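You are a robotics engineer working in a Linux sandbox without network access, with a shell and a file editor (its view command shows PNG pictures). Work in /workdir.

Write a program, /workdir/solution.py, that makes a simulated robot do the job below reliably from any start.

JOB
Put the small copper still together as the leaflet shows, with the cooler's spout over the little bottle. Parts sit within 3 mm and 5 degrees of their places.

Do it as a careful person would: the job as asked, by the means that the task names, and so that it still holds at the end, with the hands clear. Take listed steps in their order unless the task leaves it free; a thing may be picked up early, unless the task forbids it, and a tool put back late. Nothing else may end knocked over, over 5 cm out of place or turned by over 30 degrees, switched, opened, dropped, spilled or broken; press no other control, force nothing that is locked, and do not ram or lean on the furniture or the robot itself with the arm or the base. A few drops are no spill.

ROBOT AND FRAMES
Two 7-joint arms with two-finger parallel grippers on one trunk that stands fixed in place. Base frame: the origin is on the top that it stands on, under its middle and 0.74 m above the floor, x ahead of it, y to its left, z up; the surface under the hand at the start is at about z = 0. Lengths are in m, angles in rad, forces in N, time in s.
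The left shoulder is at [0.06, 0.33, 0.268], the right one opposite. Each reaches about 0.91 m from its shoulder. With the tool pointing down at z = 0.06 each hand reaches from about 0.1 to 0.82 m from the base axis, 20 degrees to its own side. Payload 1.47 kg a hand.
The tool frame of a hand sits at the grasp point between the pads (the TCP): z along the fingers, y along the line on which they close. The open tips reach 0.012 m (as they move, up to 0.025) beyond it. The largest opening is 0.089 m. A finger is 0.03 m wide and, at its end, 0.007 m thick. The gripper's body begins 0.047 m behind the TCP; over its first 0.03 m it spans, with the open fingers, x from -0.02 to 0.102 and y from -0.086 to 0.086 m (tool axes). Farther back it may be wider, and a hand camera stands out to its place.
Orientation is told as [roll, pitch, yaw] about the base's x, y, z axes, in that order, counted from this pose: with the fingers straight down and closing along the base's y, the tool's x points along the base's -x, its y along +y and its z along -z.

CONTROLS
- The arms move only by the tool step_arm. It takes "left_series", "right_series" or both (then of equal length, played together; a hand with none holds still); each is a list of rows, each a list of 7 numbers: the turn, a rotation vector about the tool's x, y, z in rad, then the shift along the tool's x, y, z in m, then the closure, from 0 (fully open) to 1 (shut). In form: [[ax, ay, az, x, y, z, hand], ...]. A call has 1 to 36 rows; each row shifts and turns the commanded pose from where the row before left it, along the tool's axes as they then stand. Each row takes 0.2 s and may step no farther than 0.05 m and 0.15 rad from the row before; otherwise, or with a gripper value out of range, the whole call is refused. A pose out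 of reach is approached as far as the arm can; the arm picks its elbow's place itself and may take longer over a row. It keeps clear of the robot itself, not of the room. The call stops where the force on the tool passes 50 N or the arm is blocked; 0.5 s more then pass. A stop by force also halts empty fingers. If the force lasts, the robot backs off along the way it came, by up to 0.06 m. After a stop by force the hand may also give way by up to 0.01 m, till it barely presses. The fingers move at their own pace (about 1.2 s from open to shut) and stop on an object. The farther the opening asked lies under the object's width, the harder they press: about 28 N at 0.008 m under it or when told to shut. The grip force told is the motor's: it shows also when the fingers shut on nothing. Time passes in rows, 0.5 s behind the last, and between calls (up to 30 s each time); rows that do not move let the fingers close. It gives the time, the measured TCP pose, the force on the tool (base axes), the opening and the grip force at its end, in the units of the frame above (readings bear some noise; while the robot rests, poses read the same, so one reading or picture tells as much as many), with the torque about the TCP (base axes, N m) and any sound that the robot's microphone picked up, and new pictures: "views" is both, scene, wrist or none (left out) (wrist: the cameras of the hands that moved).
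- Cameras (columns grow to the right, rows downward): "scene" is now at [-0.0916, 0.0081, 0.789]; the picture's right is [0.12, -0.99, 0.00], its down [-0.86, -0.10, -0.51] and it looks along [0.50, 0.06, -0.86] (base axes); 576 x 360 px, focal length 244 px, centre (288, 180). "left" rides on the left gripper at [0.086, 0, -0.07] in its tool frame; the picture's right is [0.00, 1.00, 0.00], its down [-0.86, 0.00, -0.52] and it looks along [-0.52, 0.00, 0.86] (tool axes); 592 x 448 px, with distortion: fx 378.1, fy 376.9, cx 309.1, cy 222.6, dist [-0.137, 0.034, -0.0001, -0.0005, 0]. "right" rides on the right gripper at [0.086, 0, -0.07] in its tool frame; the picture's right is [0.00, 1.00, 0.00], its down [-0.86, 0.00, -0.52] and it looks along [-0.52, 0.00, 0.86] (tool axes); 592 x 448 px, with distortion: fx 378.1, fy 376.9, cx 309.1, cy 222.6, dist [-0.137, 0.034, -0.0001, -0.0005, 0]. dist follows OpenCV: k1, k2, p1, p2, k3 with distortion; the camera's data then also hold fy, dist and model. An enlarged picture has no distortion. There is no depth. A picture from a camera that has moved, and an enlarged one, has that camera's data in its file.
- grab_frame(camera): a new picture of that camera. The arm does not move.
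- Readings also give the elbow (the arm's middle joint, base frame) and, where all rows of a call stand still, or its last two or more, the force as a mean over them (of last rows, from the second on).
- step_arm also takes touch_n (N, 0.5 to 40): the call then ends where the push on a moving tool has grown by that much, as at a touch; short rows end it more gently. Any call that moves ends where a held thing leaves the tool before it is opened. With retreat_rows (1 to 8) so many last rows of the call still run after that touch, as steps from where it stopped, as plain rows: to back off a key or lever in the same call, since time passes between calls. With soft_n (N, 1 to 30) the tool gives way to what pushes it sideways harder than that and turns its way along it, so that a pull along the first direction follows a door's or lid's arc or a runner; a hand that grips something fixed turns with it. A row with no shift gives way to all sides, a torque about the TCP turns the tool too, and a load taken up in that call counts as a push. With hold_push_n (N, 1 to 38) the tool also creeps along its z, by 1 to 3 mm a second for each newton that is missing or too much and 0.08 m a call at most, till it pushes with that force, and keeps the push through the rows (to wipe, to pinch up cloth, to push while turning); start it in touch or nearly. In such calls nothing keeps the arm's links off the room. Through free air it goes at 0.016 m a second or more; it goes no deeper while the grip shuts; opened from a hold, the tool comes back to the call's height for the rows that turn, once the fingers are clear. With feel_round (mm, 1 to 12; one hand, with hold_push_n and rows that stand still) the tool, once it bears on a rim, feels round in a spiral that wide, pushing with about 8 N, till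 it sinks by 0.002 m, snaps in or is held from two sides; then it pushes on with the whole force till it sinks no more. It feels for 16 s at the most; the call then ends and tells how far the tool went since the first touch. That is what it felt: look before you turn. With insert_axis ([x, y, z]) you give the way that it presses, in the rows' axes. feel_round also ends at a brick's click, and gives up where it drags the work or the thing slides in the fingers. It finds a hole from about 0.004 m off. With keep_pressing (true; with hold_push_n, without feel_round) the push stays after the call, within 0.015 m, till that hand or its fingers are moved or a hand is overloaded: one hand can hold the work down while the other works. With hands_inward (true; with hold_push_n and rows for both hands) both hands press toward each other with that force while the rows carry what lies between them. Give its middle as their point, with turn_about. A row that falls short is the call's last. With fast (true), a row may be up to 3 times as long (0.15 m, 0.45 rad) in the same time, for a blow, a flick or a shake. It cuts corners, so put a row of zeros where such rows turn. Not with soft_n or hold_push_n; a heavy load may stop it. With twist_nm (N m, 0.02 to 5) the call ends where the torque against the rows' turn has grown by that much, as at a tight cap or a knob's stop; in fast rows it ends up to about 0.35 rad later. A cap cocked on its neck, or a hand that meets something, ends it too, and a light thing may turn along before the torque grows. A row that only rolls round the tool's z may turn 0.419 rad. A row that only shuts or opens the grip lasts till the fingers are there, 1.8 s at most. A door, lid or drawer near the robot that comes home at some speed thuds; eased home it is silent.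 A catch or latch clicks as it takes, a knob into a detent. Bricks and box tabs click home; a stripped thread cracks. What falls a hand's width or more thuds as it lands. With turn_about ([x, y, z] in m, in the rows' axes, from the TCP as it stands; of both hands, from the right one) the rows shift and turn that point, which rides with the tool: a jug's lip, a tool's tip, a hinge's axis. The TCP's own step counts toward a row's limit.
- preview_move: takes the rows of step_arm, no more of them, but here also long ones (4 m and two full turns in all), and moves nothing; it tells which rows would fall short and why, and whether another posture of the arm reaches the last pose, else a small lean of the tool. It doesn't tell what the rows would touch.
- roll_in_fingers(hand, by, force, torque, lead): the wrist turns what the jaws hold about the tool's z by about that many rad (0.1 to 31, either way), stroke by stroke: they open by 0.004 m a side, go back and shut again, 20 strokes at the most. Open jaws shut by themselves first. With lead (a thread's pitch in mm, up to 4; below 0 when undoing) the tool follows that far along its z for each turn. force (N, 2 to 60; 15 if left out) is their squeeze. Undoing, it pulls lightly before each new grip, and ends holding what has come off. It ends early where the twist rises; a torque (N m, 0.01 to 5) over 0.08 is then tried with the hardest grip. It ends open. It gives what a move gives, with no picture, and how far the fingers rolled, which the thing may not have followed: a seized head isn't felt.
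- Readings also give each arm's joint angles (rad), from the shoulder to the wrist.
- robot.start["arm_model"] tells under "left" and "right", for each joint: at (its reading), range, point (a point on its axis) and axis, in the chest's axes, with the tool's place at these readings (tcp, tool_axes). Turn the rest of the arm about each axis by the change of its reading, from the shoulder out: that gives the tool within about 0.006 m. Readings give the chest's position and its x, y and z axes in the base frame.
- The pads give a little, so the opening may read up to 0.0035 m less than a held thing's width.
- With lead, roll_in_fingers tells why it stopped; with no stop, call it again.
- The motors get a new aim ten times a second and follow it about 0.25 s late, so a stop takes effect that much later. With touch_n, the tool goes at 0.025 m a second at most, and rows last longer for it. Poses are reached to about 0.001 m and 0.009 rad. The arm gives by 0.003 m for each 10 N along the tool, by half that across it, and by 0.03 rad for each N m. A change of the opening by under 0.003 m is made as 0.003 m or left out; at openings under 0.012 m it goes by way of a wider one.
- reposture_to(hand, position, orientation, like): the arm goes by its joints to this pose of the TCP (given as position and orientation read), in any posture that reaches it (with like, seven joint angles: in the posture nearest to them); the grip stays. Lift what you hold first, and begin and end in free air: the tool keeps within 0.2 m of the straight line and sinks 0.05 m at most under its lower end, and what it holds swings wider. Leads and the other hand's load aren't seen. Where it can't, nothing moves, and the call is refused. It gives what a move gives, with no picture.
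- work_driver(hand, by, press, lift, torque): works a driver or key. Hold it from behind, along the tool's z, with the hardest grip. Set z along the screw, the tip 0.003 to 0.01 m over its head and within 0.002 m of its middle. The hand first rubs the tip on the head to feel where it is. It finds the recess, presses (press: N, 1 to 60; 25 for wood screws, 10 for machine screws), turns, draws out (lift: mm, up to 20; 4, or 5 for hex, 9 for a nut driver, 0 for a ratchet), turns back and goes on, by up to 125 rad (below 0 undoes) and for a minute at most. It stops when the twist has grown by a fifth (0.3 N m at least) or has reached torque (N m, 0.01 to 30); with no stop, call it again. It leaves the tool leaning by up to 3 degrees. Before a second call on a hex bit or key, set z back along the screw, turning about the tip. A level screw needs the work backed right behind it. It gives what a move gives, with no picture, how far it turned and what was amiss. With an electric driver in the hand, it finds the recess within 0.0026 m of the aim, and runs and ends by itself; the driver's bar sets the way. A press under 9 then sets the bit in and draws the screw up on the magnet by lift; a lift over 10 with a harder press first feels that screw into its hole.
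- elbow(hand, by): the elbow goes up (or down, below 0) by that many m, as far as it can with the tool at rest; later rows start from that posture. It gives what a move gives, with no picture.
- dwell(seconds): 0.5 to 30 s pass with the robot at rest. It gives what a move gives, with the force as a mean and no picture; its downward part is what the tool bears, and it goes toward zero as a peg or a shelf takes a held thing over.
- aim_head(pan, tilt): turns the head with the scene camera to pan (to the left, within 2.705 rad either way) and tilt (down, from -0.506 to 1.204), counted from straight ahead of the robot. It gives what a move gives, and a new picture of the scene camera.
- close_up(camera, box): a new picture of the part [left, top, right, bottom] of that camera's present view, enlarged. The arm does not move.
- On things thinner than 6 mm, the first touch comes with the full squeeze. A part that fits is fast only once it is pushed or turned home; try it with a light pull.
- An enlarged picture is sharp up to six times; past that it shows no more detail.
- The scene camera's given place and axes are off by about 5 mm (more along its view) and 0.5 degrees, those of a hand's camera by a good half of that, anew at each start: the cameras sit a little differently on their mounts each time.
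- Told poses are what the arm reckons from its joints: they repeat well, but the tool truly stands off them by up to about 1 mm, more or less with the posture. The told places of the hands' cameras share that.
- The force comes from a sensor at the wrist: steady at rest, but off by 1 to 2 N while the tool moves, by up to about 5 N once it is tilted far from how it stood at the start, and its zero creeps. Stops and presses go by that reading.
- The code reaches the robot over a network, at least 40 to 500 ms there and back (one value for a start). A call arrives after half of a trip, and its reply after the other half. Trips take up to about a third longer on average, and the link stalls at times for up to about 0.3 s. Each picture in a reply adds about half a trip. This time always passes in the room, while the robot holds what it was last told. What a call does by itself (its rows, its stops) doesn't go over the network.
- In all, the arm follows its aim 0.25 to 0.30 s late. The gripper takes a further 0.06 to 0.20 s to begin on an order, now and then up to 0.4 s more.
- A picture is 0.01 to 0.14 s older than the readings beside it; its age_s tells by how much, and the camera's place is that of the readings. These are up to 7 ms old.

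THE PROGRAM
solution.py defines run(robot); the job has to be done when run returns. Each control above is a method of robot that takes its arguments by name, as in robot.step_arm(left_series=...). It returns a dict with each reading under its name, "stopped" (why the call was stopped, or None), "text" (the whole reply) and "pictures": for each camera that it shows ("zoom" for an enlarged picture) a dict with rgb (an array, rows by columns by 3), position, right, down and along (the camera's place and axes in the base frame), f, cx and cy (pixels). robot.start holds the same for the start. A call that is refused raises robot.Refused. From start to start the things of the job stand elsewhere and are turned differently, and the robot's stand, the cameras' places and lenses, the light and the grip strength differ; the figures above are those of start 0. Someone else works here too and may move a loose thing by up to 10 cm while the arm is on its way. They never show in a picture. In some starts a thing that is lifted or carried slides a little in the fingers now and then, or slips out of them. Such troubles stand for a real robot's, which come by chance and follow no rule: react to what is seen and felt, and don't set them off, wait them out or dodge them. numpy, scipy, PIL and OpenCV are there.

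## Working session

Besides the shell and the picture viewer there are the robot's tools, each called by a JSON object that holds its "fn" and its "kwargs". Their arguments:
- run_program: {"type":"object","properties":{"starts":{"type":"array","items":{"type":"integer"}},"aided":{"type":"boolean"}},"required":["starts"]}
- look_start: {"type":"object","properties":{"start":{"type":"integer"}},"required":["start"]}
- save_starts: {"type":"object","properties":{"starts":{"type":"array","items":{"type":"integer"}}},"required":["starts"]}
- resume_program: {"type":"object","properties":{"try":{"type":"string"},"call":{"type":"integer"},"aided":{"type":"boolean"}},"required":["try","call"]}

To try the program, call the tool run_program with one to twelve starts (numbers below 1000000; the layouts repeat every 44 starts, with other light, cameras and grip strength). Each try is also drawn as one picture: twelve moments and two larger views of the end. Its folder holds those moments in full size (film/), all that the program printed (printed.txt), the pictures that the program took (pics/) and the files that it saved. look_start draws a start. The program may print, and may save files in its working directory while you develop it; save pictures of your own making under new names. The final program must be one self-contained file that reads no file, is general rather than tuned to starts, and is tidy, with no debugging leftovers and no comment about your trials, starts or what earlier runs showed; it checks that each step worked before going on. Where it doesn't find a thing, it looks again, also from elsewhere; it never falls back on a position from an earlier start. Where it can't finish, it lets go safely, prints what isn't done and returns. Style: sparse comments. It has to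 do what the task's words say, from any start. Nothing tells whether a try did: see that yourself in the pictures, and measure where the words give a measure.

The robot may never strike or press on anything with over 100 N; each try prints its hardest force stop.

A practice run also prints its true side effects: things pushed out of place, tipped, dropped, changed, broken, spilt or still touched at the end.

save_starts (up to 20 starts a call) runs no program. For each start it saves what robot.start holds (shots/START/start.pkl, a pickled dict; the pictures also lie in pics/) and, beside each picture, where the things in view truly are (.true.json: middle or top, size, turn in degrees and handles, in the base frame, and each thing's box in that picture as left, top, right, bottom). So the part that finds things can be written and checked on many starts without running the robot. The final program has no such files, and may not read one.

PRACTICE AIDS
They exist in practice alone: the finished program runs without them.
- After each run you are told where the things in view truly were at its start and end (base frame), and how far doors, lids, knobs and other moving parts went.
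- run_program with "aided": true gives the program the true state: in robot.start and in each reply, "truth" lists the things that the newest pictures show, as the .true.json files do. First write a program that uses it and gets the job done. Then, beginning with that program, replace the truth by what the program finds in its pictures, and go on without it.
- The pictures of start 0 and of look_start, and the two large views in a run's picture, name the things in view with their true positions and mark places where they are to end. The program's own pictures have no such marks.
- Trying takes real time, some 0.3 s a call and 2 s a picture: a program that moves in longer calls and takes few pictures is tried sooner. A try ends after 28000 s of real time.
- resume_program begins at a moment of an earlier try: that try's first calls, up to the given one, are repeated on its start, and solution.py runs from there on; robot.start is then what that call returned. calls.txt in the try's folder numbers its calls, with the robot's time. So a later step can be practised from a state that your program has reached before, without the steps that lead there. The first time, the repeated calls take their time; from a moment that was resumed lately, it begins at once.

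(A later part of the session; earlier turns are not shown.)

```bash
cd /workdir; cat src/i_job.py; cat dev/tracing.py; cat dev/ed.py
```

```text
# ---------------------------------------------------------------- the job

PARKING = {hand: frame((0.28, 0.55 * side, 0.4), upright_tool(1.5 * side)) for hand, side in HANDS.items()}
TRIES, NEARLY = 10, 0.75
SEARCH_ORDER = (BOTTLE, DRUM, BOILER, COLUMN, COOLER, HEAD, BURNER, PIPE)

# Rounds of looks for the left hand, mirrored for the right one: x and y looked at, distance and yaw.
TOURS = ([(0.3, 0.3, 0.52, 1.57), (0.33, 0, 0.46, 3.0), (0.33, 0, 0.46, 1.57), (0.33, 0, 0.46, 0)],
         [(0.46, 0.3, 0.42, 2.8), (0.25, 0.35, 0.42, 0.3), (0.2, 0.08, 0.42, 1.0)],
         [(0.5, 0.08, 0.4, 1.3), (0.3, 0.42, 0.4, 3.6), (0.16, 0.15, 0.4, 0)])


class Stuck(Exception):
    pass


class Job:
    def __init__(self, robot):
        self.rig, self.world = Rig(robot), World()
        self.planner = Planner(self.rig, self.world)
        self.scene = self.earlier = None
        self.tries = dict.fromkeys(PARTS, 0)

    def travel(self, hand, stops, part=None, grasp=None):
        """Goes to the first stop, in such a way that the arm can go on through the others."""
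        rig = self.rig
        for path, *_ in islice(self.planner.routes(hand, rig.joints(hand), [rig.tool(hand), *stops], rig.width(hand),
                                                   part, grasp), 4):
            if rig.allows(hand, path):
                return rig.follow(hand, path)
        return False

    def park(self, hand):
        rig, goal = self.rig, PARKING[hand]
        if apart(rig.tool(hand), goal)[0] > 0.02 and not self.travel(hand, [goal]):
            rig.slide(hand, shifted(rig.tool(hand), max(0.42 - rig.tool(hand)[2, 3], 0.02) * UP), touch_n=8)
        if np.abs(rig.joints(hand) - HOME).max() > 0.3:
            rig.reposture(hand, goal)

    def overview(self):
        for hand in HANDS:
            self.park(hand)
        self.scene = self.rig.look("scene", 244 * 1.8 / self.rig.robot.start["pictures"]["scene"]["f"])
        return self.scene

    def scene_close_up(self, point, zoom):
        local = apply(inverse(self.scene.pose), point)
        return self.rig.look("scene", zoom, local[:2] / local[2])

    def look_from(self, hand, poses):
        views = [self.rig.look(hand) for pose in poses if self.travel(hand, [pose])]
        self.park(hand)
        return views

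    def tour(self, looks):
        middle, views = self.world.board[1, 3], []
        for hand, side in HANDS.items():
            views += self.look_from(hand, [looking_at([x, side * y + middle * (1 - y / 0.45), 0.01], distance,
                                                      side * yaw, 0.25) for x, y, distance, yaw in looks])
        return views

    def get_bearings(self):
        """Finds the stand and the leaflet, and calibrates the cameras on the way. Returns the views that it took."""
        world = self.world
        for pan, tilt in ((0, 1.05), (0.15, 0.95), (-0.15, 1.15)):
            self.rig.call("aim_head", pan=pan, tilt=tilt)
            scene = self.overview()
            if world.find_stand(scene):
                world.find_leaflet(scene)
                views = [scene, *self.tour(TOURS[0])]
                if world.calibrate(views, self.rig.mount):
                    world.find_leaflet(scene)
                    return views
        raise Stuck("the stand can't be found")

    def take_stock(self):
        """Checks that things are where they were, and looks for the parts that are not."""
        world, tours = self.world, TOURS
        if world.stand is not None and world.stand_is_there(self.overview()):
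            views = [self.scene]
        else:
            seated = [part for part in PARTS if world.misfit(part) < 2]
            views, tours = self.get_bearings(), ((), *TOURS[1:])
            world.poses.update({part: world.seat(part) for part in seated})
        if PIPE not in world.poses and not world.former[PIPE]:
            world.poses[PIPE] = world.board @ PIPE_IN_HOLDER
        for part in reversed(PARTS):
            if part in world.poses and not world.is_covered(part) and world.match(part, self.scene) < 0.6:
                world.lose(part)
        for looks, bar in zip(tours, (1.2, 1.05, 0.9)):
            missing = [part for part in SEARCH_ORDER if part not in world.poses]
            if missing:
                views += self.tour(looks)
                world.search(missing, views, changed_places(self.earlier or self.scene, self.scene, 3), bar)
        if len(world.poses) == len(PARTS):
            self.earlier = self.scene

    def holds(self, transfer):
        return abs(self.rig.width(transfer.hand) - transfer.width) < 4 * MM

    def let_go(self, hand, opening):
        self.rig.grip(hand, opening)
        self.rig.slide(hand, backed(self.rig.tool(hand), STANDOFF), touch_n=12)

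    def set_down(self, hand):
        """Lowers whatever the fingers hold till it rests."""
        self.rig.grip(hand, 0)
        if self.rig.width(hand) > 2 * MM:
            self.rig.sink(hand, self.rig.tool(hand), self.rig.tool(hand)[2, 3])

    def confirm(self, part, fresh, older=()):
        """Corrects a part's pose from views. If no fresh one shows it about there, it counts as lost."""
        world, before = self.world, self.world.poses[part]
        support = world.refine(part, [*fresh, *older], 2 * MM)
        middle = frame(part.shape.middle)
        gap, angle = apart(before @ middle, world.poses[part] @ middle)
        if support[:len(fresh)].max() > 0.23 and gap < 6 * MM and angle < 0.15:
            return True
        world.poses[part] = before
        world.lose(part)
        return False

    def take(self, transfer, path):
        rig, part, hand = self.rig, transfer.part, transfer.hand
        rig.grip(hand, transfer.width + GAPE)
        if not (rig.follow(hand, path) and self.confirm(part, [rig.look(hand)], [self.scene])):
            return False
        pick = self.world.poses[part] @ transfer.grasp
        if not self.planner.has_room(transfer, pick):
            return False
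        opening = self.planner.opening(transfer, pick)
        rig.grip(hand, opening)
        rig.slide(hand, backed(pick, STANDOFF - 0.01))
        if rig.slide(hand, pick, touch_n=5):
            rig.grip(hand, 0)
            if self.holds(transfer):
                return True
        self.let_go(hand, opening)
        return False

    def lower(self, hand, place):
        """Lowers the held part onto its place. Returns how far above that it came to rest, if it did."""
        rig, above = self.rig, shifted(place, 0.019 * UP)
        if rig.slide(hand, above, touch_n=5) and not rig.sink(hand, above, 0.025):
            return np.inf
        return rig.tool(hand)[2, 3] - place[2, 3]

    def regauge(self, transfer):
        """Looks how the part sits in the fingers. Returns the hand's view with it masked, unless that isn't clear."""
        rig, part, hand = self.rig, transfer.part, transfer.hand
        if self.holds(transfer) and abs(transfer.grasp[2, 1]) < 0.5:
            middle = apply(rig.tool(hand) @ inverse(transfer.grasp), part.shape.middle)
            views = [rig.look(hand), self.scene_close_up(middle, 5)]
            grasp, support = self.world.gauge(part, rig.tool(hand), transfer.grasp, views)
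            if support > 0.22:
                transfer.grasp = grasp
                return views[0].masked((part.shape, rig.tool(hand) @ inverse(grasp)))
        return None

    def carry(self, transfer, goal):
        """Takes the held part to just above a pose."""
        return self.travel(transfer.hand, self.planner.placing(transfer, goal), transfer.part, transfer.grasp)

    def seat(self, transfer):
        """Lowers the held part into its seat, with a new look at both before each try."""
        rig, part, hand = self.rig, transfer.part, transfer.hand
        rise = self.planner.raised(hand, part, transfer.goal)
        for lenience in (0.4, 1, 1):
            view = self.regauge(transfer)
            if not view:
                break
            aim = self.world.sight_seat(part, view, lenience)
            place = frame(aim[:3, 3], (transfer.goal if part.round else aim)[:3, :3]) @ transfer.grasp
            if not self.planner.has_room(transfer, place):
                break
            rig.slide(hand, shifted(place, rise))
            if self.lower(hand, place) < 3 * MM:
                return True
            rig.slide(hand, shifted(place, rise))
        return False

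    def deposit(self, transfer, goal):
        """Sets the held part down on the table, from above a pose and as near to that as the hand has room for."""
        rig, hand = self.rig, transfer.hand
        if self.regauge(transfer) and self.planner.has_room(transfer, goal @ transfer.grasp):
            rig.slide(hand, shifted(goal @ transfer.grasp, self.planner.raised(hand, transfer.part, goal)), touch_n=5)
        self.set_down(hand)

    def put(self, transfer):
        """Takes the held part to its goal, or else back, and looks how it stands. Tells whether it got there."""
        rig, world, part, hand = self.rig, self.world, transfer.part, transfer.hand
        origin = world.lose(part)
        rig.slide(hand, shifted(rig.tool(hand), self.planner.raised(hand, part, origin)))
        arrived = self.holds(transfer) and self.carry(transfer, transfer.goal)
        if arrived and apart(transfer.goal, world.seat(part))[0] > 1 * MM:
            self.deposit(transfer, transfer.goal)
        elif not (arrived and self.seat(transfer)):
            arrived = False
            rig.grip(hand, 0)
            if rig.width(hand) > 2 * MM and self.carry(transfer, origin):
                self.deposit(transfer, origin)
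            else:
                self.set_down(hand)
        world.poses[part] = rig.tool(hand) @ inverse(transfer.grasp)
        if rig.width(hand) < 2 * MM:
            world.lose(part)
        self.let_go(hand, self.planner.opening(transfer, rig.tool(hand)))
        view = rig.look(hand)
        self.park(hand)
        if part in world.poses:
            self.confirm(part, [view, self.scene_close_up(apply(world.poses[part], part.shape.middle), 5)])
        return arrived and not NEARLY < world.misfit(part) < 3

    def advance(self, part):
        """Makes one transfer toward seating a part. A grasp that didn't work out is avoided next time."""
        plan = part in self.world.poses and self.planner.plan(part)
        if not plan:
            self.tries[part] += 2
            if part in self.world.poses:
                self.world.lose(part)
            return
        transfer, path = plan
        setbacks = self.planner.setbacks[transfer.part]
        setbacks.append((transfer.width, self.world.poses[transfer.part] @ transfer.grasp))
        if self.take(transfer, path) and self.put(transfer):
            setbacks.clear()

    def inspect(self):
        """Measures the still from three sides."""
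        middle = apply(self.world.stand, 0.17 * UP)
        views = [self.scene_close_up(middle, 3)]
        for hand, side in HANDS.items():
            views += self.look_from(hand, [looking_at(middle, 0.36, 4.4 * side, -0.15)])
        for part in PARTS:
            if self.world.misfit(part) < 3 and not (part in (BURNER, DRUM) and self.world.is_covered(part)):
                self.world.refine(part, views, 1.5 * MM)

    def undone(self):
        """The parts not in place. One that is nearly too far off and still on top counts as such for a few tries."""
        misfits = [self.world.misfit(part) for part in PARTS]
        return [part for i, part in enumerate(PARTS)
                if misfits[i] > (NEARLY if self.tries[part] < 3 and min(misfits[i + 1:] + [np.inf]) > 2 else 1)]

    def assemble(self):
        while True:
            self.take_stock()
            if all(self.world.misfit(part) < 2 for part in self.undone()[:1]):
                self.inspect()
            if not self.undone():
                return
            part = self.undone()[0]
            self.tries[part] += 1
            if self.tries[part] > TRIES:
                raise Stuck("the %s won't go into place" % part.name)
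            try:
                self.advance(part)
            except self.rig.robot.Refused:
                self.withdraw()

    def withdraw(self):
        """Sets down what the hands hold, and takes them out of the way."""
        for hand in HANDS:
            with suppress(self.rig.robot.Refused):
                if self.rig.closure[hand] == 1:
                    self.set_down(hand)
                    self.let_go(hand, self.rig.width(hand) + 2 * GAPE)
                self.park(hand)


def run(robot):
    job = Job(robot)
    try:
        job.assemble()
        print("The still is assembled.")
    except (Stuck, robot.Refused) as reason:
        print("Stopped: %s. Not in place: %s." % (reason, ", ".join(part.name for part in job.undone())))
    finally:
        job.withdraw()


# ================= dev instrumentation
import time as _time, pickle as _pickle, traceback as _tb
np.set_printoptions(precision=1, suppress=True, linewidth=200)
_NAMES={'spirit burner':BURNER,'fire drum':DRUM,'copper boiler':BOILER,'brass lavender column':COLUMN,'copper onion head':HEAD,'little bottle':BOTTLE,'copper cooler':COOLER,'swan neck pipe':PIPE}
class _S: log=None; t0=_time.time(); job=None; truth={}; views=[]; depth=0; calls=0
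def _log(*a):
    print('%4.0f %3d'%(_time.time()-_S.t0,_S.calls),*a,file=_S.log,flush=True)
def _p(T): return '(%.1f %.1f %.1f) tilt %.1f to %.0f'%(*T[:3,3]*1e3,np.degrees(angle_between(T[:3,2],UP)),np.degrees(heading(T[:3,2])))
def _t(T): return '(%.0f %.0f %.0f) lean %.0f to %.0f cam %.0f'%(*T[:3,3]*1e3,np.degrees(angle_between(T[:3,2],-UP)),np.degrees(heading(-T[:3,2])),np.degrees(heading(T[:3,0])))
def _d(a,b): return '%s mm %s deg'%((b[:3,3]-a[:3,3])*1e3,np.degrees(rotvec(b[:3,:3]@a[:3,:3].T)))
def _tr(part,pose):
    for n,p in _NAMES.items():
        if p is part and n in _S.truth:
            t=_S.truth[n]; return ' |err %s tilt %s yaw %s'%((apply(pose,part.shape.middle-[0.0021*(part is PIPE),0,0])-t['centre'])*1e3,t.get('tilt'),t.get('yaw'))
    return ''
def _wrap(cls,name):
    def deco(f):
        orig=getattr(cls,name); setattr(cls,name,lambda *a,**k:f(orig,*a,**k))
    return deco
@_wrap(Rig,'call')
def _(o,s,control,**k):
    r=o(s,control,**k); _S.calls+=1
    if r.get('truth'): _S.truth.update({t['name']:t for t in r['truth']} if isinstance(r['truth'],list) else r['truth'])
    if r.get('stopped'): _log('      STOP',control,r['stopped'][:130].replace('the force on the tool changed by as much as was asked','TOUCH').split('; the commanded')[0])
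    for line in r['text'].split('\n'):
        if any(w in line.lower() for w in ('sound','thud','heard','fell short','falls short')): _log('      NOTE',line[:200])
    return r
@_wrap(Rig,'allows')
def _(o,s,h,path):
    rows=s.rows(h,path[np.unique(np.linspace(0,len(path)-1,36).astype(int))])
    try: text=s.robot.preview_move(**{h+'_series':rows})['text']
    except s.robot.Refused as e: text='REFUSED '+str(e)
    r='every row is in reach' in text
    if not r:
        import re
        m=re.search(r'row (\d+)',text); at=path[np.unique(np.linspace(0,len(path)-1,36).astype(int))][min(int(m.group(1)),len(rows))-1] if m else path[-1]
        _log('    preview refused',h[0],'at',_t(at),'of',len(rows),re.sub(r'(\d+, )+','..',' '.join(text.split()))[:230])
    return r
@_wrap(Rig,'follow')
def _(o,s,h,path,**k):
    t=s.arms[h].follow(path,s.joints(h)); r=o(s,h,path,**k)
    if r and len(path)>5:
        a=s.arms[h]; e=np.array(s.state[h+'_elbow']); room=_S.job.planner.arm_gap(h,s.joints(h)[None],_S.job.world.things()[2:])
        miss=-1 if t is None else np.linalg.norm(apply(a.links(t[-1])[2],a.points[3])-e)
        if not 0<=miss<0.02 or room[0]<0.02: _log('    ELBOW miss %.0f room %.0f'%(miss*1e3,room[0]*1e3),e*1e3,s.joints(h))
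    _log('    go',h[0],len(path),k or '',_t(path[-1]),'off',_d(path[-1],s.tool(h)),'F',s.force(h),'w%.1f'%(s.width(h)*1e3),'' if r else 'SHORT')
    return r
@_wrap(Rig,'grip')
def _(o,s,h,w):
    o(s,h,w); _log('    grip',h[0],'%.0f ->%.1f'%(w*1e3,s.width(h)*1e3),'F',s.force(h))
@_wrap(Rig,'reposture')
def _(o,s,h,g):
    _log('    reposture' if apart(s.tool(h),g)[0]<0.03 else '    REPOSTURE',h,s.joints(h)); o(s,h,g)
@_wrap(Rig,'look')
def _(o,s,*a):
    v=o(s,*a); v.picture['n']=len(_S.views); w=_S.job.world
    _S.views.append(dict(cam=v.camera,board=w.board,pic=dict(v.picture,rgb=cv2.imencode('.png',v.picture['rgb'])[1]),s={k:x for k,x in s.state.items() if k not in('pictures','truth','text')},truth=dict(_S.truth),
                         poses={p.name:x for p,x in w.poses.items()},stand=w.stand,mount=dict(s.mount),fits=[],call=_S.calls))
    return v
@_wrap(World,'calibrate')
def _(o,s,views,mount):
    r=o(s,views,mount); _log('calibrate',r,len(views),_p(s.stand),_d(s.stand,s.board),*['%s %s'%(c,_d(np.eye(4),m[1])) for c,m in mount.items()],mount['left'][0]*1e3); return r
@_wrap(World,'search')
def _(o,s,parts,views,*a):
    _log('search',[p.name for p in parts],'views',[v.picture['n'] for v in views]); _S.depth+=1; o(s,parts,views,*a); _S.depth-=1
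    for p in parts: _log('  found',p.name,*((_p(s.poses[p]),'score %.2f'%likeness(p,p.shape,s.poses[p][None],views,1)[0][0],_tr(p,s.poses[p])) if p in s.poses else ['NOT']))
@_wrap(World,'match')
def _(o,s,part,view):
    r=o(s,part,view); _S.matches.append('%s %.2f'%(part.name[:4],r)); return r
@_wrap(World,'refine')
def _(o,s,part,views,slack):
    b=s.poses[part]; r=o(s,part,views,slack)
    if not _S.depth:
        n=views[0].picture['n']
        for v in views: _S.views[v.picture['n']]['fits'].append(('refine',part.name,b,s.poses[part],r))
        _log('  refine #%d'%n,part.name,'sup',*['%.2f'%x for x in r],_p(s.poses[part]),'moved',_d(b,s.poses[part]),_tr(part,s.poses[part]))
    return r
@_wrap(World,'gauge')
def _(o,s,part,tool,grasp,views):
    g,r=o(s,part,tool,grasp,views); n=views[0].picture['n']; a,b=tool@inverse(grasp),tool@inverse(g)
    for v in views: _S.views[v.picture['n']]['fits'].append(('gauge',part.name,a,b,r))
    _log('  gauge #%d'%n,part.name,'sup %.2f'%r,'in tool',_d(inverse(grasp),inverse(g)),_tr(part,b)); return g,r
@_wrap(World,'sight_seat')
def _(o,s,part,view,*a):
    r=o(s,part,view,*a); _log('  seat',_d(s.seat(part),r)); return r
@_wrap(Planner,'plan')
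def _(o,s,part):
    t=_time.time(); r=o(s,part); tr=r and r[0]
    _log('PLAN',part.name,'%.0fs'%(_time.time()-t),tr and '%s w%.0f c%.1f pick %s place %s%s'%(tr.hand[0],tr.width*1e3,tr.cost,_t(s.world.poses[tr.part]@tr.grasp),_t(tr.goal@tr.grasp),'' if apart(tr.goal,s.world.seat(part))[0]<1e-3 else ' STAGING '+tr.part.name)); return r
@_wrap(World,'stand_is_there')
def _(o,s,v):
    r=o(s,v)
    p,sup=fit_pose(STAND,s.stand,[v],[2*MM,2*MM,0,0,0,0.01],[6*MM,3*MM],s.in_front(None)[1:]); _S.matches.append('STAND%s %.2f %.1f'%('' if r else ' MOVED',sup[0],apart(p,s.stand)[0]*1e3)); return r
@_wrap(Job,'inspect')
def _(o,s):
    _log('INSPECT'); o(s); _log('MISFITS',*['%.2f'%s.world.misfit(p) for p in PARTS])
@_wrap(Job,'travel')
def _(o,s,h,*a):
    r=o(s,h,*a)
    if not r: _log('  TRAVEL FAILED',h,_t(a[0][0]),s.rig.joints(h))
    return r
@_wrap(Job,'take_stock')
def _(o,s):
    _S.matches=[]; o(s); _log('stock',*_S.matches,'| undone',len(s.undone()))
@_wrap(Job,'lower')
def _(o,s,h,place,*a):
    r=o(s,h,place,*a); _log('  lower %.1f'%(r*1e3),_d(place,s.rig.tool(h)),'F',s.rig.force(h)); return r
@_wrap(Job,'put')
def _(o,s,tr):
    r=o(s,tr); p=tr.part
    _log('PUT',p.name,r,'misfit %.2f'%s.world.misfit(p),_d(s.world.seat(p),s.world.poses[p]) if p in s.world.poses else 'lost'); return r
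@_wrap(Job,'__init__')
def _(o,s,robot):
    o(s,robot); _S.job=s
_run=run
def run(robot):
    _S.log=open('log.txt','w'); _S.t0=_time.time(); _S.views=[]; _S.calls=0; _S.truth={}
    try: _run(robot)
    except BaseException: _log(_tb.format_exc()); print('CRASH',_tb.format_exc()[-400:])
    finally: _pickle.dump(_S.views,open('views.pkl','wb')); _log('end t',_S.job.rig.state['t'])
def sub(f,a,b):
    f=f if '/' in f else __import__('glob').glob('/workdir/src/%s_*.py'%f)[0]
    s=open(f).read(); assert s.count(a)==1,(f,a,s.count(a)); open(f,'w').write(s.replace(a,b))
def between(f,a,b,new):
    f=f if '/' in f else __import__('glob').glob('/workdir/src/%s_*.py'%f)[0]
    s=open(f).read(); assert s.count(a)==1,(f,a,s.count(a)); i=s.index(a); j=s.index(b,i) if b else len(s); open(f,'w').write(s[:i]+new+s[j:])
```

```bash
cd /workdir; grep -n -A42 "PLAN cooler" runs/023_start33/log.txt | cut -c1-210 | head -120
```

```text
219: 870 203 PLAN cooler 6s l w54 c0.9 pick (280 -151 73) lean 0 to -122 cam -165 place (327 95 183) lean 0 to -180 cam -165
220- 872 204     grip l 62 ->62.1 F [-0.1 -0.6  0.3]
221- 879 205     go l 27  (280 -151 148) lean 0 to -122 cam -165 off [-1.5 -0.1 -0.1] mm [0.1 0.3 0.1] deg F [-0.1 -0.6  0.2] w62.1 
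222- 881 206   refine #62 cooler sup 0.49 0.53 (280.1 -150.3 12.0) tilt 0.0 to -176 moved [0.6 0.3 0. ] mm [-0.   0.  -0.1] deg  |err [ 0.9 -0.3  0.1] tilt 0 yaw -90.0
223- 883 207     grip l 74 ->74.0 F [-0.1 -0.6  0.2]
224- 884 208     go l 1  (280 -150 138) lean 0 to 14 cam -165 off [ 0.8  0.5 -0. ] mm [ 0.1 -0.3  0.2] deg F [ 0.2 -0.6  0.5] w74.0 
225- 887 209     go l 2 {'touch_n': 5} (280 -150 73) lean 0 to -32 cam -165 off [-0.9  0.  -0.4] mm [ 0.1 -0.2 -0.4] deg F [ 0.1 -0.7  0.5] w74.0 
226- 890 210     grip l 0 ->54.3 F [-0.1 -0.5  0.6]
227- 892 211     go l 1  (280 -151 103) lean 0 to -180 cam -166 off [ 0.4 -0.2  0.7] mm [0. 0. 0.] deg F [ 0.2 -1.7  1.5] w54.3 
228- 898 212     go l 14  (327 95 213) lean 0 to -180 cam -165 off [-1.6  0.2 -0. ] mm [-0.5  0.3 -0.1] deg F [-2.  -2.3  1.5] w54.0 
229- 902 214   gauge #63 cooler sup 0.50 in tool [ 7.9  0.3 -1.1] mm [-0.1 -0.9 -3.5] deg  |err [ 6.2  0.7 12.1] tilt 48 yaw -83.0
230- 903 214   seat [0. 0. 0.] mm [0. 0. 0.] deg
231- 908 215     go l 1  (335 96 212) lean 1 to 20 cam -168 off [ 0.4  0.8 -1.4] mm [0.5 0.1 0.3] deg F [-2.9 -1.   1. ] w54.0 
232- 911 216     go l 1 {'touch_n': 5} (335 96 201) lean 1 to 20 cam -168 off [ 0.8 -0.7  2.2] mm [ 0.1 -0.2 -0.2] deg F [-1.1  0.   4. ] w54.0 
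233- 914 217       STOP step_arm stopped in row 3 (left hand): TOUCH
234- 914 217     go l 17 {'touch_n': 4} (335 96 176) lean 1 to 20 cam -168 off [ 0.2  0.5 24.8] mm [ 0.1 -0.2 -0.1] deg F [-0.1 -0.4 -1.5] w54.0 SHORT
235- 914 217   lower 18.8 [ 0.2  0.5 18.8] mm [ 0.1 -0.2 -0.1] deg F [-0.1 -0.4 -1.5]
236- 915 218     go l 1  (335 96 212) lean 1 to 20 cam -168 off [-0.6 -0.1  1. ] mm [-0.1 -0.  -0. ] deg F [-0.2 -0.5 -1.7] w54.0 
237- 919 220   gauge #65 cooler sup 0.15 in tool [ 4.2  1.1 -1.5] mm [-0.4  1.   1.7] deg  |err [3.2 2.1 6. ] tilt 65 yaw -83.0
238- 921 221     grip l 0 ->54.0 F [-0.2 -0.8 -1.6]
239- 925 222       STOP step_arm stopped in row 13 (left hand): the held thing left the tool
240- 925 222     go l 14  (289 -149 102) lean 1 to 19 cam -169 off [ 0.5 -0.4 -0.2] mm [-0.2 -0.2  0.4] deg F [-0.4  0.2  1. ] w11.1 SHORT
241- 925 222   TRAVEL FAILED left (289 -149 102) lean 1 to 19 cam -169 [ 0.7  0.4  0.4  2.  -0.2  0.8 -1.7]
242- 927 223     grip l 0 ->7.3 F [-0.1  0.8  4.6]
243- 930 224       STOP step_arm stopped in row 3 (left hand): TOUCH
244- 930 224     go l 70 {'touch_n': 4} (290 -150 0) lean 1 to 34 cam -168 off [  0.1   0.7 104.3] mm [-0.   0.1 -0.1] deg F [0.7 0.1 1.5] w6.7 SHORT
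245- 933 225     grip l 74 ->74.0 F [-0.2 -0.7  0.2]
246- 937 226     go l 2 {'touch_n': 12} (291 -149 179) lean 1 to 29 cam -168 off [-0.8 -0.   0.8] mm [-0.1 -0.1  0. ] deg F [-0.3 -0.6  0.2] w74.5 
247- 945 228     go l 26  (280 550 400) lean 0 to -180 cam -94 off [-2.2  0.5 -0.5] mm [0.2 0.1 0.3] deg F [ 0.  -0.6  0.3] w74.5 
248- 947 229   refine #67 cooler sup 0.08 0.08 (279.5 -145.2 46.0) tilt 2.3 to -78 moved [-1.9  5.5  1.4] mm [ 2.4  0.6 -0.4] deg  |err [-40.3   8.   38.2] tilt 90 yaw -101.0
249- 947 229 PUT cooler False misfit inf lost
250- 954 231     go l 13  (300 271 419) lean 14 to 90 cam -90 off [-0.8  0.   0.6] mm [-0.3  0.  -0.5] deg F [-0.1 -0.2  0.1] w74.0 
251- 960 233     go l 16  (396 155 361) lean 14 to 172 cam -8 off [ 1.   0.  -0.1] mm [-0.1 -0.2  0.3] deg F [ 0.  -0.5  0.1] w74.0 
252- 966 235     go l 16  (330 98 361) lean 14 to 90 cam -90 off [-0.3  0.4  0.1] mm [ 0.3 -0.2 -0. ] deg F [ 0.  -0.5  0.3] w74.0 
253- 972 237     go l 17  (263 165 361) lean 14 to -0 cam 180 off [0.1 0.5 0.4] mm [-0.3  0.4  0.2] deg F [ 0.3 -0.5  0.4] w74.0 
254- 978 239     go l 17  (280 550 400) lean 0 to -180 cam -94 off [ 1.2 -1.   1.1] mm [ 0.2  0.2 -0.1] deg F [ 0.1 -0.8  0.3] w74.0 
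255- 984 240     go r 15  (300 -161 419) lean 14 to -90 cam 90 off [ 0.2 -0.  -0.3] mm [-0.1  0.1 -0.1] deg F [-0.5 -0.7  0.2] w47.5 
256- 990 242     go r 16  (396 174 361) lean 14 to -172 cam 8 off [-1.1  0.4  1.3] mm [ 0.2 -0.1  0.2] deg F [-0.3 -0.4 -0.1] w47.5 
257- 996 244     go r 16  (330 232 361) lean 14 to -90 cam 90 off [0.2 0.3 0.2] mm [-0.1  0.2  0.2] deg F [-0.5 -0.5  0. ] w47.5 
258-1002 246     go r 17  (263 165 361) lean 14 to -0 cam 180 off [ 0.3 -0.1  0.1] mm [ 0.1 -0.1 -0.1] deg F [-0.4 -0.6  0.1] w47.5 
259-1010 248     go r 23  (280 -550 400) lean 0 to -180 cam 94 off [-1.8  0.   0.8] mm [-0.1 -0.  -0.2] deg F [-0.5 -0.3  0.3] w47.5 
260-1010 248     reposture right [-2.1  1.2  2.5  1.9 -0.8  2.2 -1.4]
261-1015 249 search ['cooler'] views [69, 70, 71, 72, 73, 74, 75, 76, 77]
--
264:1048 249 PLAN cooler 21s r w54 c5.5 pick (300 -154 51) lean 32 to -33 cam 177 place (314 95 167) lean 60 to -180 cam -180
265-1050 250     grip r 62 ->62.4 F [-0.4 -0.4  0.2]
266-1060 252     ELBOW miss 26 room 60 [  76.1 -176.   522. ] [-1.3 -0.5  1.5  2.4  0.8  1.5  2.9]
267-1060 252     go r 44  (334 -175 115) lean 32 to -33 cam 177 off [-0.3  0.1  0.1] mm [ 0.2  0.2 -0.1] deg F [-0.4 -0.4  0.2] w62.4 
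268-1062 253   refine #78 cooler sup 0.51 0.49 (256.5 -142.5 39.4) tilt 89.0 to -11 moved [-0.2  0.1  0.4] mm [-2.3 -0.  -0.5] deg  |err [-1.2  0.2  0.1] tilt 90 yaw -101.0
269-1064 254     grip r 74 ->74.5 F [-0.4 -0.4  0.2]
270-1065 255     go r 1  (329 -170 108) lean 31 to -30 cam 175 off [-0.2  0.2  0.3] mm [-0.1 -0.3  0.3] deg F [-0.4 -0.3  0.3] w74.5 
271-1067 256     go r 2 {'touch_n': 5} (300 -153 52) lean 31 to -30 cam 175 off [ 0.5 -0.2 -0.3] mm [-0.1  0.2 -0.1] deg F [-0.4 -0.5  0.4] w74.5 
272-1070 257     grip r 0 ->54.8 F [-0.3 -0.6  0.4]
273-1071 258     go r 1  (300 -154 82) lean 31 to -30 cam 175 off [ 0.1 -0.4  0.2] mm [-0.  -0.  -0.1] deg F [-0.2 -0.5 -1.6] w54.8 
274-1099 260     go r 56  (314 95 197) lean 60 to -180 cam -180 off [ 0.4 -0.1  0.8] mm [ 0.1 -0.2 -0.2] deg F [ 0.2 -0.1 -1.8] w54.8 
275-1103 262   gauge #79 cooler sup 0.48 in tool [ 0.8 -1.2  0.5] mm [ 0.1  1.3 -0.4] deg  |err [-0.2 -0.4 -0.6] tilt 1 yaw -90.0
276-1103 262   seat [-1.9  0.4  0. ] mm [0. 0. 0.] deg
277-1106 263     go r 1  (311 96 198) lean 61 to -180 cam 179 off [ 0.1 -0.2 -0.8] mm [-0.3  0.2 -0.2] deg F [ 0.3 -0.3 -1.7] w54.8 
278-1107 264     go r 1 {'touch_n': 5} (311 96 187) lean 61 to -180 cam 179 off [0.5 0.6 0.5] mm [0.2 0.2 0.3] deg F [ 0.3 -0.3 -1.7] w54.8 
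279-1114 265       STOP step_arm stopped in row 16 (right hand): TOUCH
280-1114 265     go r 17 {'touch_n': 4} (311 96 162) lean 61 to -180 cam 179 off [-0.3 -0.1  5.6] mm [ 0.2 -0.3 -0.2] deg F [ 0.8 -0.1  0.3] w54.8 SHORT
281-1114 265   lower -0.4 [-0.3 -0.1 -0.4] mm [ 0.2 -0.3 -0.2] deg F [ 0.8 -0.1  0.3]
282-1116 266     grip r 74 ->74.5 F [0.3 0.1 0.2]
283-1119 267     go r 2 {'touch_n': 12} (245 96 203) lean 62 to -180 cam 179 off [-0.8  0.4  0. ] mm [ 0.1 -0.   0.1] deg F [0.1 0.  0.1] w74.5 
284-1126 269     go r 24  (280 -550 400) lean 0 to -180 cam 94 off [0.9 0.  2.3] mm [-0.3  0.3  0.1] deg F [-0.6 -0.1  0.1] w74.5 
285-1127 270   refine #81 cooler sup 0.49 0.62 (324.7 94.9 122.0) tilt 0.0 to 144 moved [ 0.2 -0.1  0.3] mm [-0.2  0.3  0.1] deg  |err [ 0.4 -0.1  0.1] tilt 0 yaw -90.0
286-1127 270 PUT cooler True misfit 0.63 [-1.9  0.3  0. ] mm [-0.   0.  -0.1] deg
287-1129 271 stock STAND 0.61 0.1 pipe 1.00 cool 1.11 bott 0.93 head 0.97 | undone 1
288-1133 271 PLAN pipe 4s l w18 c1.1 pick (389 -85 113) lean 0 to 90 cam -90 place (318 160 302) lean 0 to 98 cam -82
289-1134 272     grip l 26 ->25.7 F [ 0.  -0.9  0.1]
290-1139 273     go l 24  (389 -85 188) lean 0 to 90 cam -90 off [-0.6 -0.4  0.3] mm [-0.  -0.1 -0.3] deg F [-0.4 -0.5  0.4] w25.7 
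291-1140 274   refine #84 pipe sup 0.44 0.70 (390.1 -84.9 101.2) tilt 90.0 to 90 moved [1.  0.4 0.7] mm [-0.   0.1  0.1] deg  |err [0.  0.1 0.7] tilt 0 yaw -90.0
292-1142 275     grip l 38 ->37.5 F [-0.2 -0.5  0.2]
293-1143 276     go l 1  (390 -85 178) lean 0 to 26 cam -90 off [-0.   0.1  0.2] mm [ 0.   0.3 -0.5] deg F [-0.2 -0.6  0.3] w37.5 
294-1147 277     go l 2 {'touch_n': 5} (390 -85 113) lean 0 to 26 cam -90 off [ 0.2 -0.1 -0.2] mm [ 0.  -0.2  0.1] deg F [ 0.  -0.4  0.4] w37.5 
295-1150 278     grip l 0 ->17.5 F [ 0.  -0.3  0.4]
296-1152 279     go l 2  (391 -85 163) lean 0 to -180 cam -90 off [-0.7  0.2 -0.3] mm [0. 0. 0.] deg F [-0.1 -0.7 -0.4] w17.5 
297-1159 280     go l 15  (318 160 342) lean 0 to 98 cam -82 off [-0.8 -0.  -0.1] mm [-0.   0.1  0.3] deg F [ 0.  -0.6 -0.2] w17.5 
298-1162 282   gauge #85 pipe sup 0.48 in tool [-0.2  0.6  0.6] mm [-0.2  0.4 -0.4] deg  |err [-0.7 -0.6  0.1] tilt 0 yaw -82.0
299-1162 282   seat [-0.2 -0.1  0. ] mm [ 0.   0.  -0.4] deg
300-1164 283     go l 1  (318 159 343) lean 0 to -111 cam -83 off [ 0.2 -0.  -0.1] mm [ 0.  -0.2  0.2] deg F [-0.1 -0.5 -0.3] w17.5 
301-1165 284     go l 1 {'touch_n': 5} (318 159 322) lean 0 to -111 cam -83 off [-0.5  0.2 -0. ] mm [ 0.  -0.3 -0.4] deg F [ 0.1 -0.5 -0.2] w17.5 
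302-1170 285       STOP step_arm stopped in row 16 (left hand): TOUCH
303-1170 285     go l 17 {'touch_n': 4} (318 159 297) lean 0 to -111 cam -83 off [ 0.4 -0.1  6.1] mm [-0.2  0.2  0. ] deg F [-0.1 -0.8  0.7] w17.5 SHORT
304-1170 285   lower 0.1 [ 0.4 -0.1  0.1] mm [-0.2  0.2  0. ] deg F [-0.1 -0.8  0.7]
305-1173 286     grip l 38 ->38.3 F [-0.2 -0.6  0.3]
306-1177 287     go l 2 {'touch_n': 12} (319 159 378) lean 0 to -83 cam -83 off [ 0.3  0.3 -0.1] mm [ 0.  -0.   0.1] deg F [ 0.1 -0.7  0. ] w38.3 
```

```bash
cd /workdir; cat dev/gset.py dev/gev.py dev/see.py dev/state.py dev/drops.py
```

```text
# collects gauge events into /tmp/gauges.pkl
import sys; sys.path.insert(0,'dev')
from cal4 import *
NAMES={'spirit burner':'burner','fire drum':'drum','copper boiler':'boiler','brass lavender column':'column','copper onion head':'head','little bottle':'bottle','copper cooler':'cooler','swan neck pipe':'pipe'}
out=[]
for r in sorted(x for p in sys.argv[1].split(',') for x in glob.glob('/workdir/runs/'+p)):
    D0,mount=first_views(r); V=[d['view'] for d in D0]; w=World(); w.find_stand(V[0]); w.calibrate(V,mount)
    D=pickle.load(open(r+'/views.pkl','rb')); bias=w.stand[:3,3]-np.array(D0[-1]['truth']['still stand']['centre'])*[1,1,0]
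    for i,d in enumerate(D):
        for f in d['fits']:
            if f[0]=='gauge' and d['cam']!='scene':
                t=[v for k,v in D[i+1]['truth'].items() if NAMES.get(k)==f[1]][0]
                old=D[-1]['mount'][d['cam']]; off=mount[d['cam']][0]-(old[0] if isinstance(old,tuple) else 0)
                out.append(dict(run=os.path.basename(r),n=i,part=f[1],pose=shifted(f[2],off),views=[{k:x[k] for k in('cam','pic','s')} for x in D[i:i+2]],mount=mount,stand=w.stand,poses=d['poses'],truth=t,bias=bias))
pickle.dump(out,open('/tmp/gauges.pkl','wb')); print(len(out))
import sys; sys.path.insert(0,'dev')
from see import *
G=pickle.load(open('/tmp/gauges.pkl','rb'))
start=pickle.load(open('/workdir/shots/0/start.pkl','rb')); arms={h:Arm(start,h) for h in HANDS}
def event(g):
    V=[]
    for d in g['views']:
        s=d['s']; T={h:shifted(tcp(s,h),g['mount'][h][0]) for h in HANDS}
        masks=[(gripper(max(0,round(s[h+'_grip_width'],4)),1),T[h]) for h in HANDS]+[(CAMERA,T[h]) for h in HANDS if h!=d['cam']]
        masks+=[(Shape(Balls(arms[h].balls(np.array(s[h+'_joint angles'])))),np.eye(4)) for h in HANDS]+[ROBOT[0]]
        V.append(View(d['cam'],dict(d['pic'],rgb=cv2.imdecode(d['pic']['rgb'],1)),g['mount'],masks))
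    w=World(); w.stand=w.board=g['stand']; w.poses={BY[k]:v for k,v in g['poses'].items()}
    return w,BY[g['part']],T[V[0].camera],V
def error(g,part,p):
    e=(apply(p,part.shape.middle-[0.0021*(part is PIPE),0,0])-g['truth']['centre']-g['bias'])*1e3
    tilt=np.degrees(angle_between(p[:3,0] if part is PIPE else p[:3,2],-UP if part is PIPE else UP))
    return e,tilt-g['truth'].get('tilt',0)
if __name__=='__main__':
    k,m=map(int,sys.argv[1].split('/')); res=[]
    for i,g in list(enumerate(G))[k::m]:
        w,part,tool,V=event(g); grasp=inverse(g['pose'])@tool
        new,sup=w.gauge(part,tool,grasp,V); p=tool@inverse(new); e,t=error(g,part,p); e0,t0=error(g,part,g['pose'])
        n=[len(visible_edges(v,part.shape,p,w.in_front(part),300)[0]) for v in V]
        print('%4.1f %4.1f'%(np.linalg.norm(e),abs(t)),i,g['run'],g['n'],g['part'],'sup %.2f'%sup,n,'err',e,'before %.1f %.1f'%(np.linalg.norm(e0),t0),flush=True)
import sys,glob; sys.path.insert(0,'dev')
from calib import *
BY={p.name:p for p in PARTS}
np.set_printoptions(precision=1,suppress=True,linewidth=170)
def rundir(r): return r if '/' in r else glob.glob('/workdir/runs/'+r.replace(':','_start')+('' if ':' in r else '_*'))[0]
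def views_of(r):
    D=pickle.load(open(rundir(r)+'/views.pkl','rb')); last=D[-1]['mount']={c:m if isinstance(m,tuple) else (np.zeros(3),m) for c,m in D[-1]['mount'].items()}
    for d in D:
        pic=dict(d['pic'],rgb=cv2.imdecode(d['pic']['rgb'],1)); s=d['s']
        masks=[(gripper(max(0,round(s[h+'_grip_width'],4)),1),tcp(s,h)) for h in HANDS]+[(CAMERA,tcp(s,h)) for h in HANDS if h!=d['cam']]
        d['view']=View(d['cam'],pic,last,masks); d['tool']=shifted(tcp(s,d['cam']),last[d['cam']][0]) if d['cam']!='scene' else None
    return D
def show(d,crop=True,overlay=True):
    v=d['view']; items={BY[n]:p for n,p in d['poses'].items()}; focus=None
    for f in d['fits']: items[BY[f[1]]]=f[3]; focus=(BY[f[1]],f[3])
    it=[(p.shape,x) for p,x in items.items()]+([(STAND,d['stand'])] if d['stand'] is not None else [])
    k=2 if crop and focus else 1
    im=draw(v,it if overlay else [],scale=k)
    if crop and focus:
        c=apply(focus[1],focus[0].shape.middle); u=v.project(c)*k; r=int(k*1.35*focus[0].shape.radius*v.f/np.linalg.norm(c-v.eye))
        im=np.pad(im,((2*r,2*r),(2*r,2*r),(0,0)))[int(u[1])+r:int(u[1])+3*r,int(u[0])+r:int(u[0])+3*r]
    return im
if __name__=='__main__':
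    D=views_of(sys.argv[1]); a=[x for x in sys.argv[2:] if x[0]!='-']; o=[x for x in sys.argv[2:] if x[0]=='-']
    ims=[show(D[int(n)],'-w' not in o,'-r' not in o) for n in a]; c=min(len(ims),3 if len(ims)!=4 else 2)
    mont(ims,c,'/tmp/a.png',{1:900,2:600,3:460}[c],a)
import sys; sys.path.insert(0,'dev')
from see import *
import time
class Fake:
    class Refused(Exception): pass
    def __init__(s,start): s.start=start
    def preview_move(s,**k): return dict(text='every row is in reach')
def job_at(r,n):
    D=views_of(r); d=D[n]; st=int(r.split(':')[1])%44
    start=pickle.load(open('/workdir/shots/%d/start.pkl'%(st if st<40 else 0),'rb'))
    job=Job(Fake(start)); job.rig.state.update(d['s']); job.rig.mount.update(D[-1]['mount'])
    w=job.world; w.stand=d['stand']; w.board=d.get('board',d['stand']); w.poses={BY[k]:v for k,v in d['poses'].items()}; w.find_leaflet(D[0]['view'])
    for h,a in job.rig.arms.items():
        if apart(job.rig.tool(h),PARKING[h])[0]<.02: job.rig.state[h+'_joint angles']=a.solve(PARKING[h][None],HOME,10)[0][0]
    return job,D
import re,glob,sys,numpy as np
for f in sorted(x for p in sys.argv[1].split(',') for x in glob.glob('runs/%s/log.txt'%p)):
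    L=open(f).read().split('\n')
    for i,l in enumerate(L):
        m=re.search(r'PUT (\w+) False misfit inf',l)
        if not m: continue
        j=max(k for k in range(i) if 'PLAN' in L[k]); seg=L[j:i]
        st=[k for k,x in enumerate(seg) if 'left the tool' in x]
        where='?'
        if st:
            g=seg[st[0]+1]; a=re.search(r'\((-?\d+) (-?\d+) (-?\d+)\).*?off \[(.*?)\]',g)
            if a: where=(np.array(a.groups()[:3],float)+np.array(a.group(4).split(),float)).round().astype(int)
        pick=re.search(r'pick (\(.*?\) lean \d+).*place (\(.*?\) lean \d+)',seg[0]).groups()
        nxt=[x for x in L[i:] if 'found '+m.group(1) in x and 'NOT' not in x][:1]
        print(f[5:-8],m.group(1),*pick,'| at',where,'->',re.search(r'\(.*?tilt [\d.]+',nxt[0]).group(0) if nxt else 'GONE','STG' if 'STAGING' in seg[0] else '')
```

```bash
cd /workdir; export OMP_NUM_THREADS=1 OPENBLAS_NUM_THREADS=1; python3 dev/see.py 023:33 63 64 65 66; grep -n -A24 "PLAN cooler" runs/023_start36/log.txt | cut -c1-200 | head -60
```

```text
227: 871 214 PLAN cooler 11s l w54 c2.0 pick (279 -259 73) lean 0 to -84 cam 26 place (327 -55 183) lean 0 to -180 cam 180
228- 873 215     grip l 62 ->62.9 F [0.4 0.5 0. ]
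229- 878 216     go l 29  (279 -259 148) lean 0 to -84 cam 26 off [ 0.1 -0.8  1.5] mm [-0.1 -0.1  0.1] deg F [ 0.4  0.5 -0.1] w62.9 
230- 880 217   refine #66 cooler sup 0.47 0.45 (280.6 -258.2 12.0) tilt 0.0 to -88 moved [1.2 0.9 0. ] mm [ 0.  -0.  -0.5] deg  |err [ 0.2 -0.1  0.1] tilt 0 yaw 116.0
231- 882 218     grip l 74 ->74.7 F [ 0.6  0.3 -0.2]
232- 883 219     go l 1  (281 -258 138) lean 0 to -87 cam 26 off [0.2 0.4 0.3] mm [-0.1 -0.1 -0. ] deg F [0.5 0.3 0.2] w74.7 
233- 887 220     go l 2 {'touch_n': 5} (281 -258 73) lean 0 to -98 cam 26 off [ 0.2 -0.  -0.6] mm [-0.1 -0.2  0.1] deg F [0.5 0.5 0.3] w74.7 
234- 891 221     grip l 0 ->54.8 F [0.8 0.2 0. ]
235- 893 222     go l 1  (281 -258 103) lean 0 to 26 cam 26 off [-0.1  0.6  0. ] mm [ 0.1 -0.1 -0. ] deg F [ 0.8  0.2 -0.5] w55.5 
236- 907 223     go l 32  (327 -55 213) lean 0 to -180 cam 180 off [-0.4 -0.6  0.3] mm [ 0.1 -0.1  0.2] deg F [-0.2  0.5 -0.4] w54.0 
237- 911 225   gauge #67 cooler sup 0.21 in tool [ 9.2 -0.1 -1.7] mm [ 0.4  0.2 -7.9] deg  |err [ 6.3  1.4 12.1] tilt 49 yaw -82.0
238- 915 226     grip l 0 ->54.0 F [-0.1  0.7 -0.9]
239- 927 227     go l 32  (281 -258 103) lean 0 to -88 cam 26 off [ 0.3  0.8 -0.7] mm [ 0.   0.2 -0.2] deg F [ 0.6  0.4 -1.8] w54.0 
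240- 931 229   gauge #69 cooler sup 0.15 in tool [ 8.1  0.2 -3. ] mm [-0.2 -1.4 -9.2] deg  |err [-6.4 -3.  13.9] tilt 47 yaw 123.0
241- 933 230     grip l 0 ->54.0 F [ 0.5  0.4 -1.9]
242- 936 231       STOP step_arm stopped in row 5 (left hand): TOUCH
243- 936 231     go l 69 {'touch_n': 4} (281 -257 0) lean 0 to -8 cam 26 off [ -0.3  -1.  100.2] mm [0. 0. 0.] deg F [ 0.6  0.6 -1.5] w54.0 SHORT
244- 938 232     grip l 74 ->74.4 F [ 0.5  0.5 -0.1]
245- 942 233     go l 2 {'touch_n': 12} (281 -259 175) lean 0 to -8 cam 26 off [0.7 0.2 0.5] mm [0. 0. 0.] deg F [ 0.4  0.4 -0.2] w74.4 
246- 951 235     go l 28  (280 550 400) lean 0 to -180 cam -94 off [-3.6  0.4 -1.2] mm [ 0.2 -0.   0.2] deg F [ 0.6  0.5 -0.1] w74.4 
247- 953 236   refine #71 cooler sup 0.06 0.06 (273.5 -254.5 42.7) tilt 1.8 to -44 moved [-6.9  3.9  3.4] mm [  1.    1.2 -16.1] deg  |err [22.6  8.2 33.4] tilt 90 yaw 116.0
248- 953 236 PUT cooler False misfit inf lost
249- 959 238     go l 14  (300 221 419) lean 14 to 90 cam -90 off [-0.2 -0.4  1.2] mm [-0.2 -0.1 -0. ] deg F [0.5 0.5 0. ] w74.4 
250- 966 240     go l 16  (396 6 361) lean 14 to 172 cam -8 off [0.4 0.4 0.1] mm [-0.2 -0.3 -0. ] deg F [0.6 0.3 0. ] w74.4 
251- 973 242     go l 16  (330 -52 361) lean 14 to 90 cam -90 off [0.3 0.1 0. ] mm [-0.   0.3  0.2] deg F [ 0.5  0.5 -0.1] w74.4 
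--
263:1050 256 PLAN cooler 21s l w54 c6.4 pick (262 -269 47) lean 4 to -63 cam -154 place (320 294 68) lean 90 to 90 cam -90 STAGING cooler
264-1052 257     grip l 62 ->62.5 F [ 0.7  0.6 -0.2]
265-1057 258     go l 29  (264 -274 122) lean 4 to -63 cam -154 off [ 1.1  0.7 -2. ] mm [0.2 0.  0.4] deg F [ 0.5  0.2 -0.1] w62.5 
266-1060 259   refine #82 cooler sup 0.42 0.42 (311.9 -243.9 41.1) tilt 89.7 to -154 moved [-0.5  0.7  2.7] mm [-0.3  0.2 -0. ] deg  |err [-0.8 -0.7  0.4] tilt 90 yaw 116.0
267-1062 260     grip l 74 ->74.4 F [ 0.6  0.3 -0.1]
268-1063 261     go l 1  (264 -272 115) lean 4 to -59 cam -154 off [-0.5  0.1 -0.1] mm [-0.  -0.1 -0.1] deg F [0.7 0.5 0. ] w74.4 
269-1067 262     go l 2 {'touch_n': 5} (262 -269 50) lean 4 to -59 cam -154 off [-0.5  0.3  0.2] mm [-0.1  0.3 -0.2] deg F [0.7 0.3 0. ] w74.4 
270-1070 263     grip l 0 ->54.4 F [0.7 0.3 0.2]
271-1072 264     go l 1  (261 -268 81) lean 4 to -54 cam -155 off [ 0.6 -0.3 -0.1] mm [0. 0. 0.] deg F [ 0.6  0.3 -2. ] w54.4 
272-1080 265     go l 27  (320 294 98) lean 90 to 90 cam -90 off [-2.1  0.8  0.5] mm [-0.  -0.   0.2] deg F [ 0.3  0.4 -1.9] w54.4 
273-1085 267   gauge #83 cooler sup 0.50 in tool [-0.2 -0.3  1. ] mm [-14.1  -0.9   0.1] deg  |err [4.  0.4 0.7] tilt 1 yaw -165.0
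274-1089 268     go l 2 {'touch_n': 5} (318 295 98) lean 91 to 104 cam 88 off [ 0.1 -0.8  0.6] mm [-0.1 -0.2 -0.1] deg F [ 0.4  0.5 -2.1] w54.4 
275-1091 269     grip l 0 ->54.4 F [ 0.4  0.6 -2.2]
276-1099 270       STOP step_arm stopped in row 22 (left hand): TOUCH
277-1099 270     go l 66 {'touch_n': 4} (318 295 0) lean 91 to 104 cam 98 off [-0.2 -0.7 68.6] mm [-0.   0.   0.1] deg F [ 0.7  0.5 -0.1] w54.4 SHORT
278-1101 271     grip l 74 ->74.4 F [ 0.3  0.4 -0.2]
279-1105 272     go l 2 {'touch_n': 12} (300 368 67) lean 91 to 104 cam 98 off [-0.3 -0.3  0.3] mm [0.1 0.  0.1] deg F [ 0.3  0.4 -0.5] w74.4 
280-1111 274     go l 20  (280 550 400) lean 0 to -180 cam -94 off [ 1.1 -0.4  0.6] mm [0.2 0.1 0.1] deg F [ 0.7  0.2 -0.2] w74.4 
281-1111 274     reposture left [-2.6  0.9  2.4  2.  -0.6  1.9 -1.7]
282-1119 276   refine #85 cooler sup 0.37 0.49 (320.5 283.1 12.0) tilt 0.0 to 130 moved [ 0.1 -0.5 -0.6] mm [ 0.1  0.2 13. ] deg  |err [-0.1 -0.5  0.1] tilt 0 yaw -152.0
283-1119 276 PUT cooler True misfit inf lost
284-1125 278     go l 14  (300 221 419) lean 14 to 90 cam -90 off [ 0.9 -0.1  0.2] mm [ 0.1 -0.  -0. ] deg F [ 0.5  0.6 -0.2] w74.4 
285-1130 280     go l 16  (396 6 361) lean 14 to 172 cam -8 off [0.8 0.1 0.2] mm [-0.4  0.1  0.2] deg F [0.5 0.6 0.2] w74.4 
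286-1135 282     go l 16  (330 -52 361) lean 14 to 90 cam -90 off [ 0.2 -0.1  0. ] mm [ 0.4 -0.  -0.1] deg F [0.6 0.5 0.1] w74.4 
287-1141 284     go l 17  (263 15 361) lean 14 to -0 cam 180 off [-0.3  0.2 -0.6] mm [-0.2 -0.1  0.2] deg F [0.6 0.6 0.1] w74.4 
--
299:1200 297 PLAN cooler 11s l w54 c1.5 pick (325 284 71) lean 15 to 14 cam -166 place (328 -51 181) lean 15 to 75 cam -105
300-1201 298     grip l 62 ->62.5 F [0.8 0.6 0.1]
301-1205 299     go l 18  (344 289 144) lean 15 to 14 cam -166 off [ 0.4  0.2 -0.4] mm [-0.1 -0.   0. ] deg F [0.7 0.6 0.1] w62.5 
302-1207 300   refine #96 cooler sup 0.43 0.55 (319.7 282.4 12.0) tilt 0.0 to -2 moved [-1.3 -0.5 -0. ] mm [ 0.   0.  -1.4] deg  |err [-0.7 -1.1  0.1] tilt 0 yaw -152.0
303-1209 301     grip l 74 ->74.4 F [0.8 0.4 0.2]
304-1211 302     go l 1  (341 287 134) lean 15 to 12 cam -168 off [0.2 0.5 0.1] mm [-0.1  0.4  0.1] deg F [0.7 0.5 0.3] w74.4 
305-1214 303     go l 2 {'touch_n': 5} (324 283 71) lean 15 to 12 cam -168 off [-0.2  0.4 -0.6] mm [-0.  -0.1  0. ] deg F [0.8 0.7 0. ] w74.4 
306-1217 304     grip l 0 ->54.4 F [ 1.2  0.1 -0.1]
```

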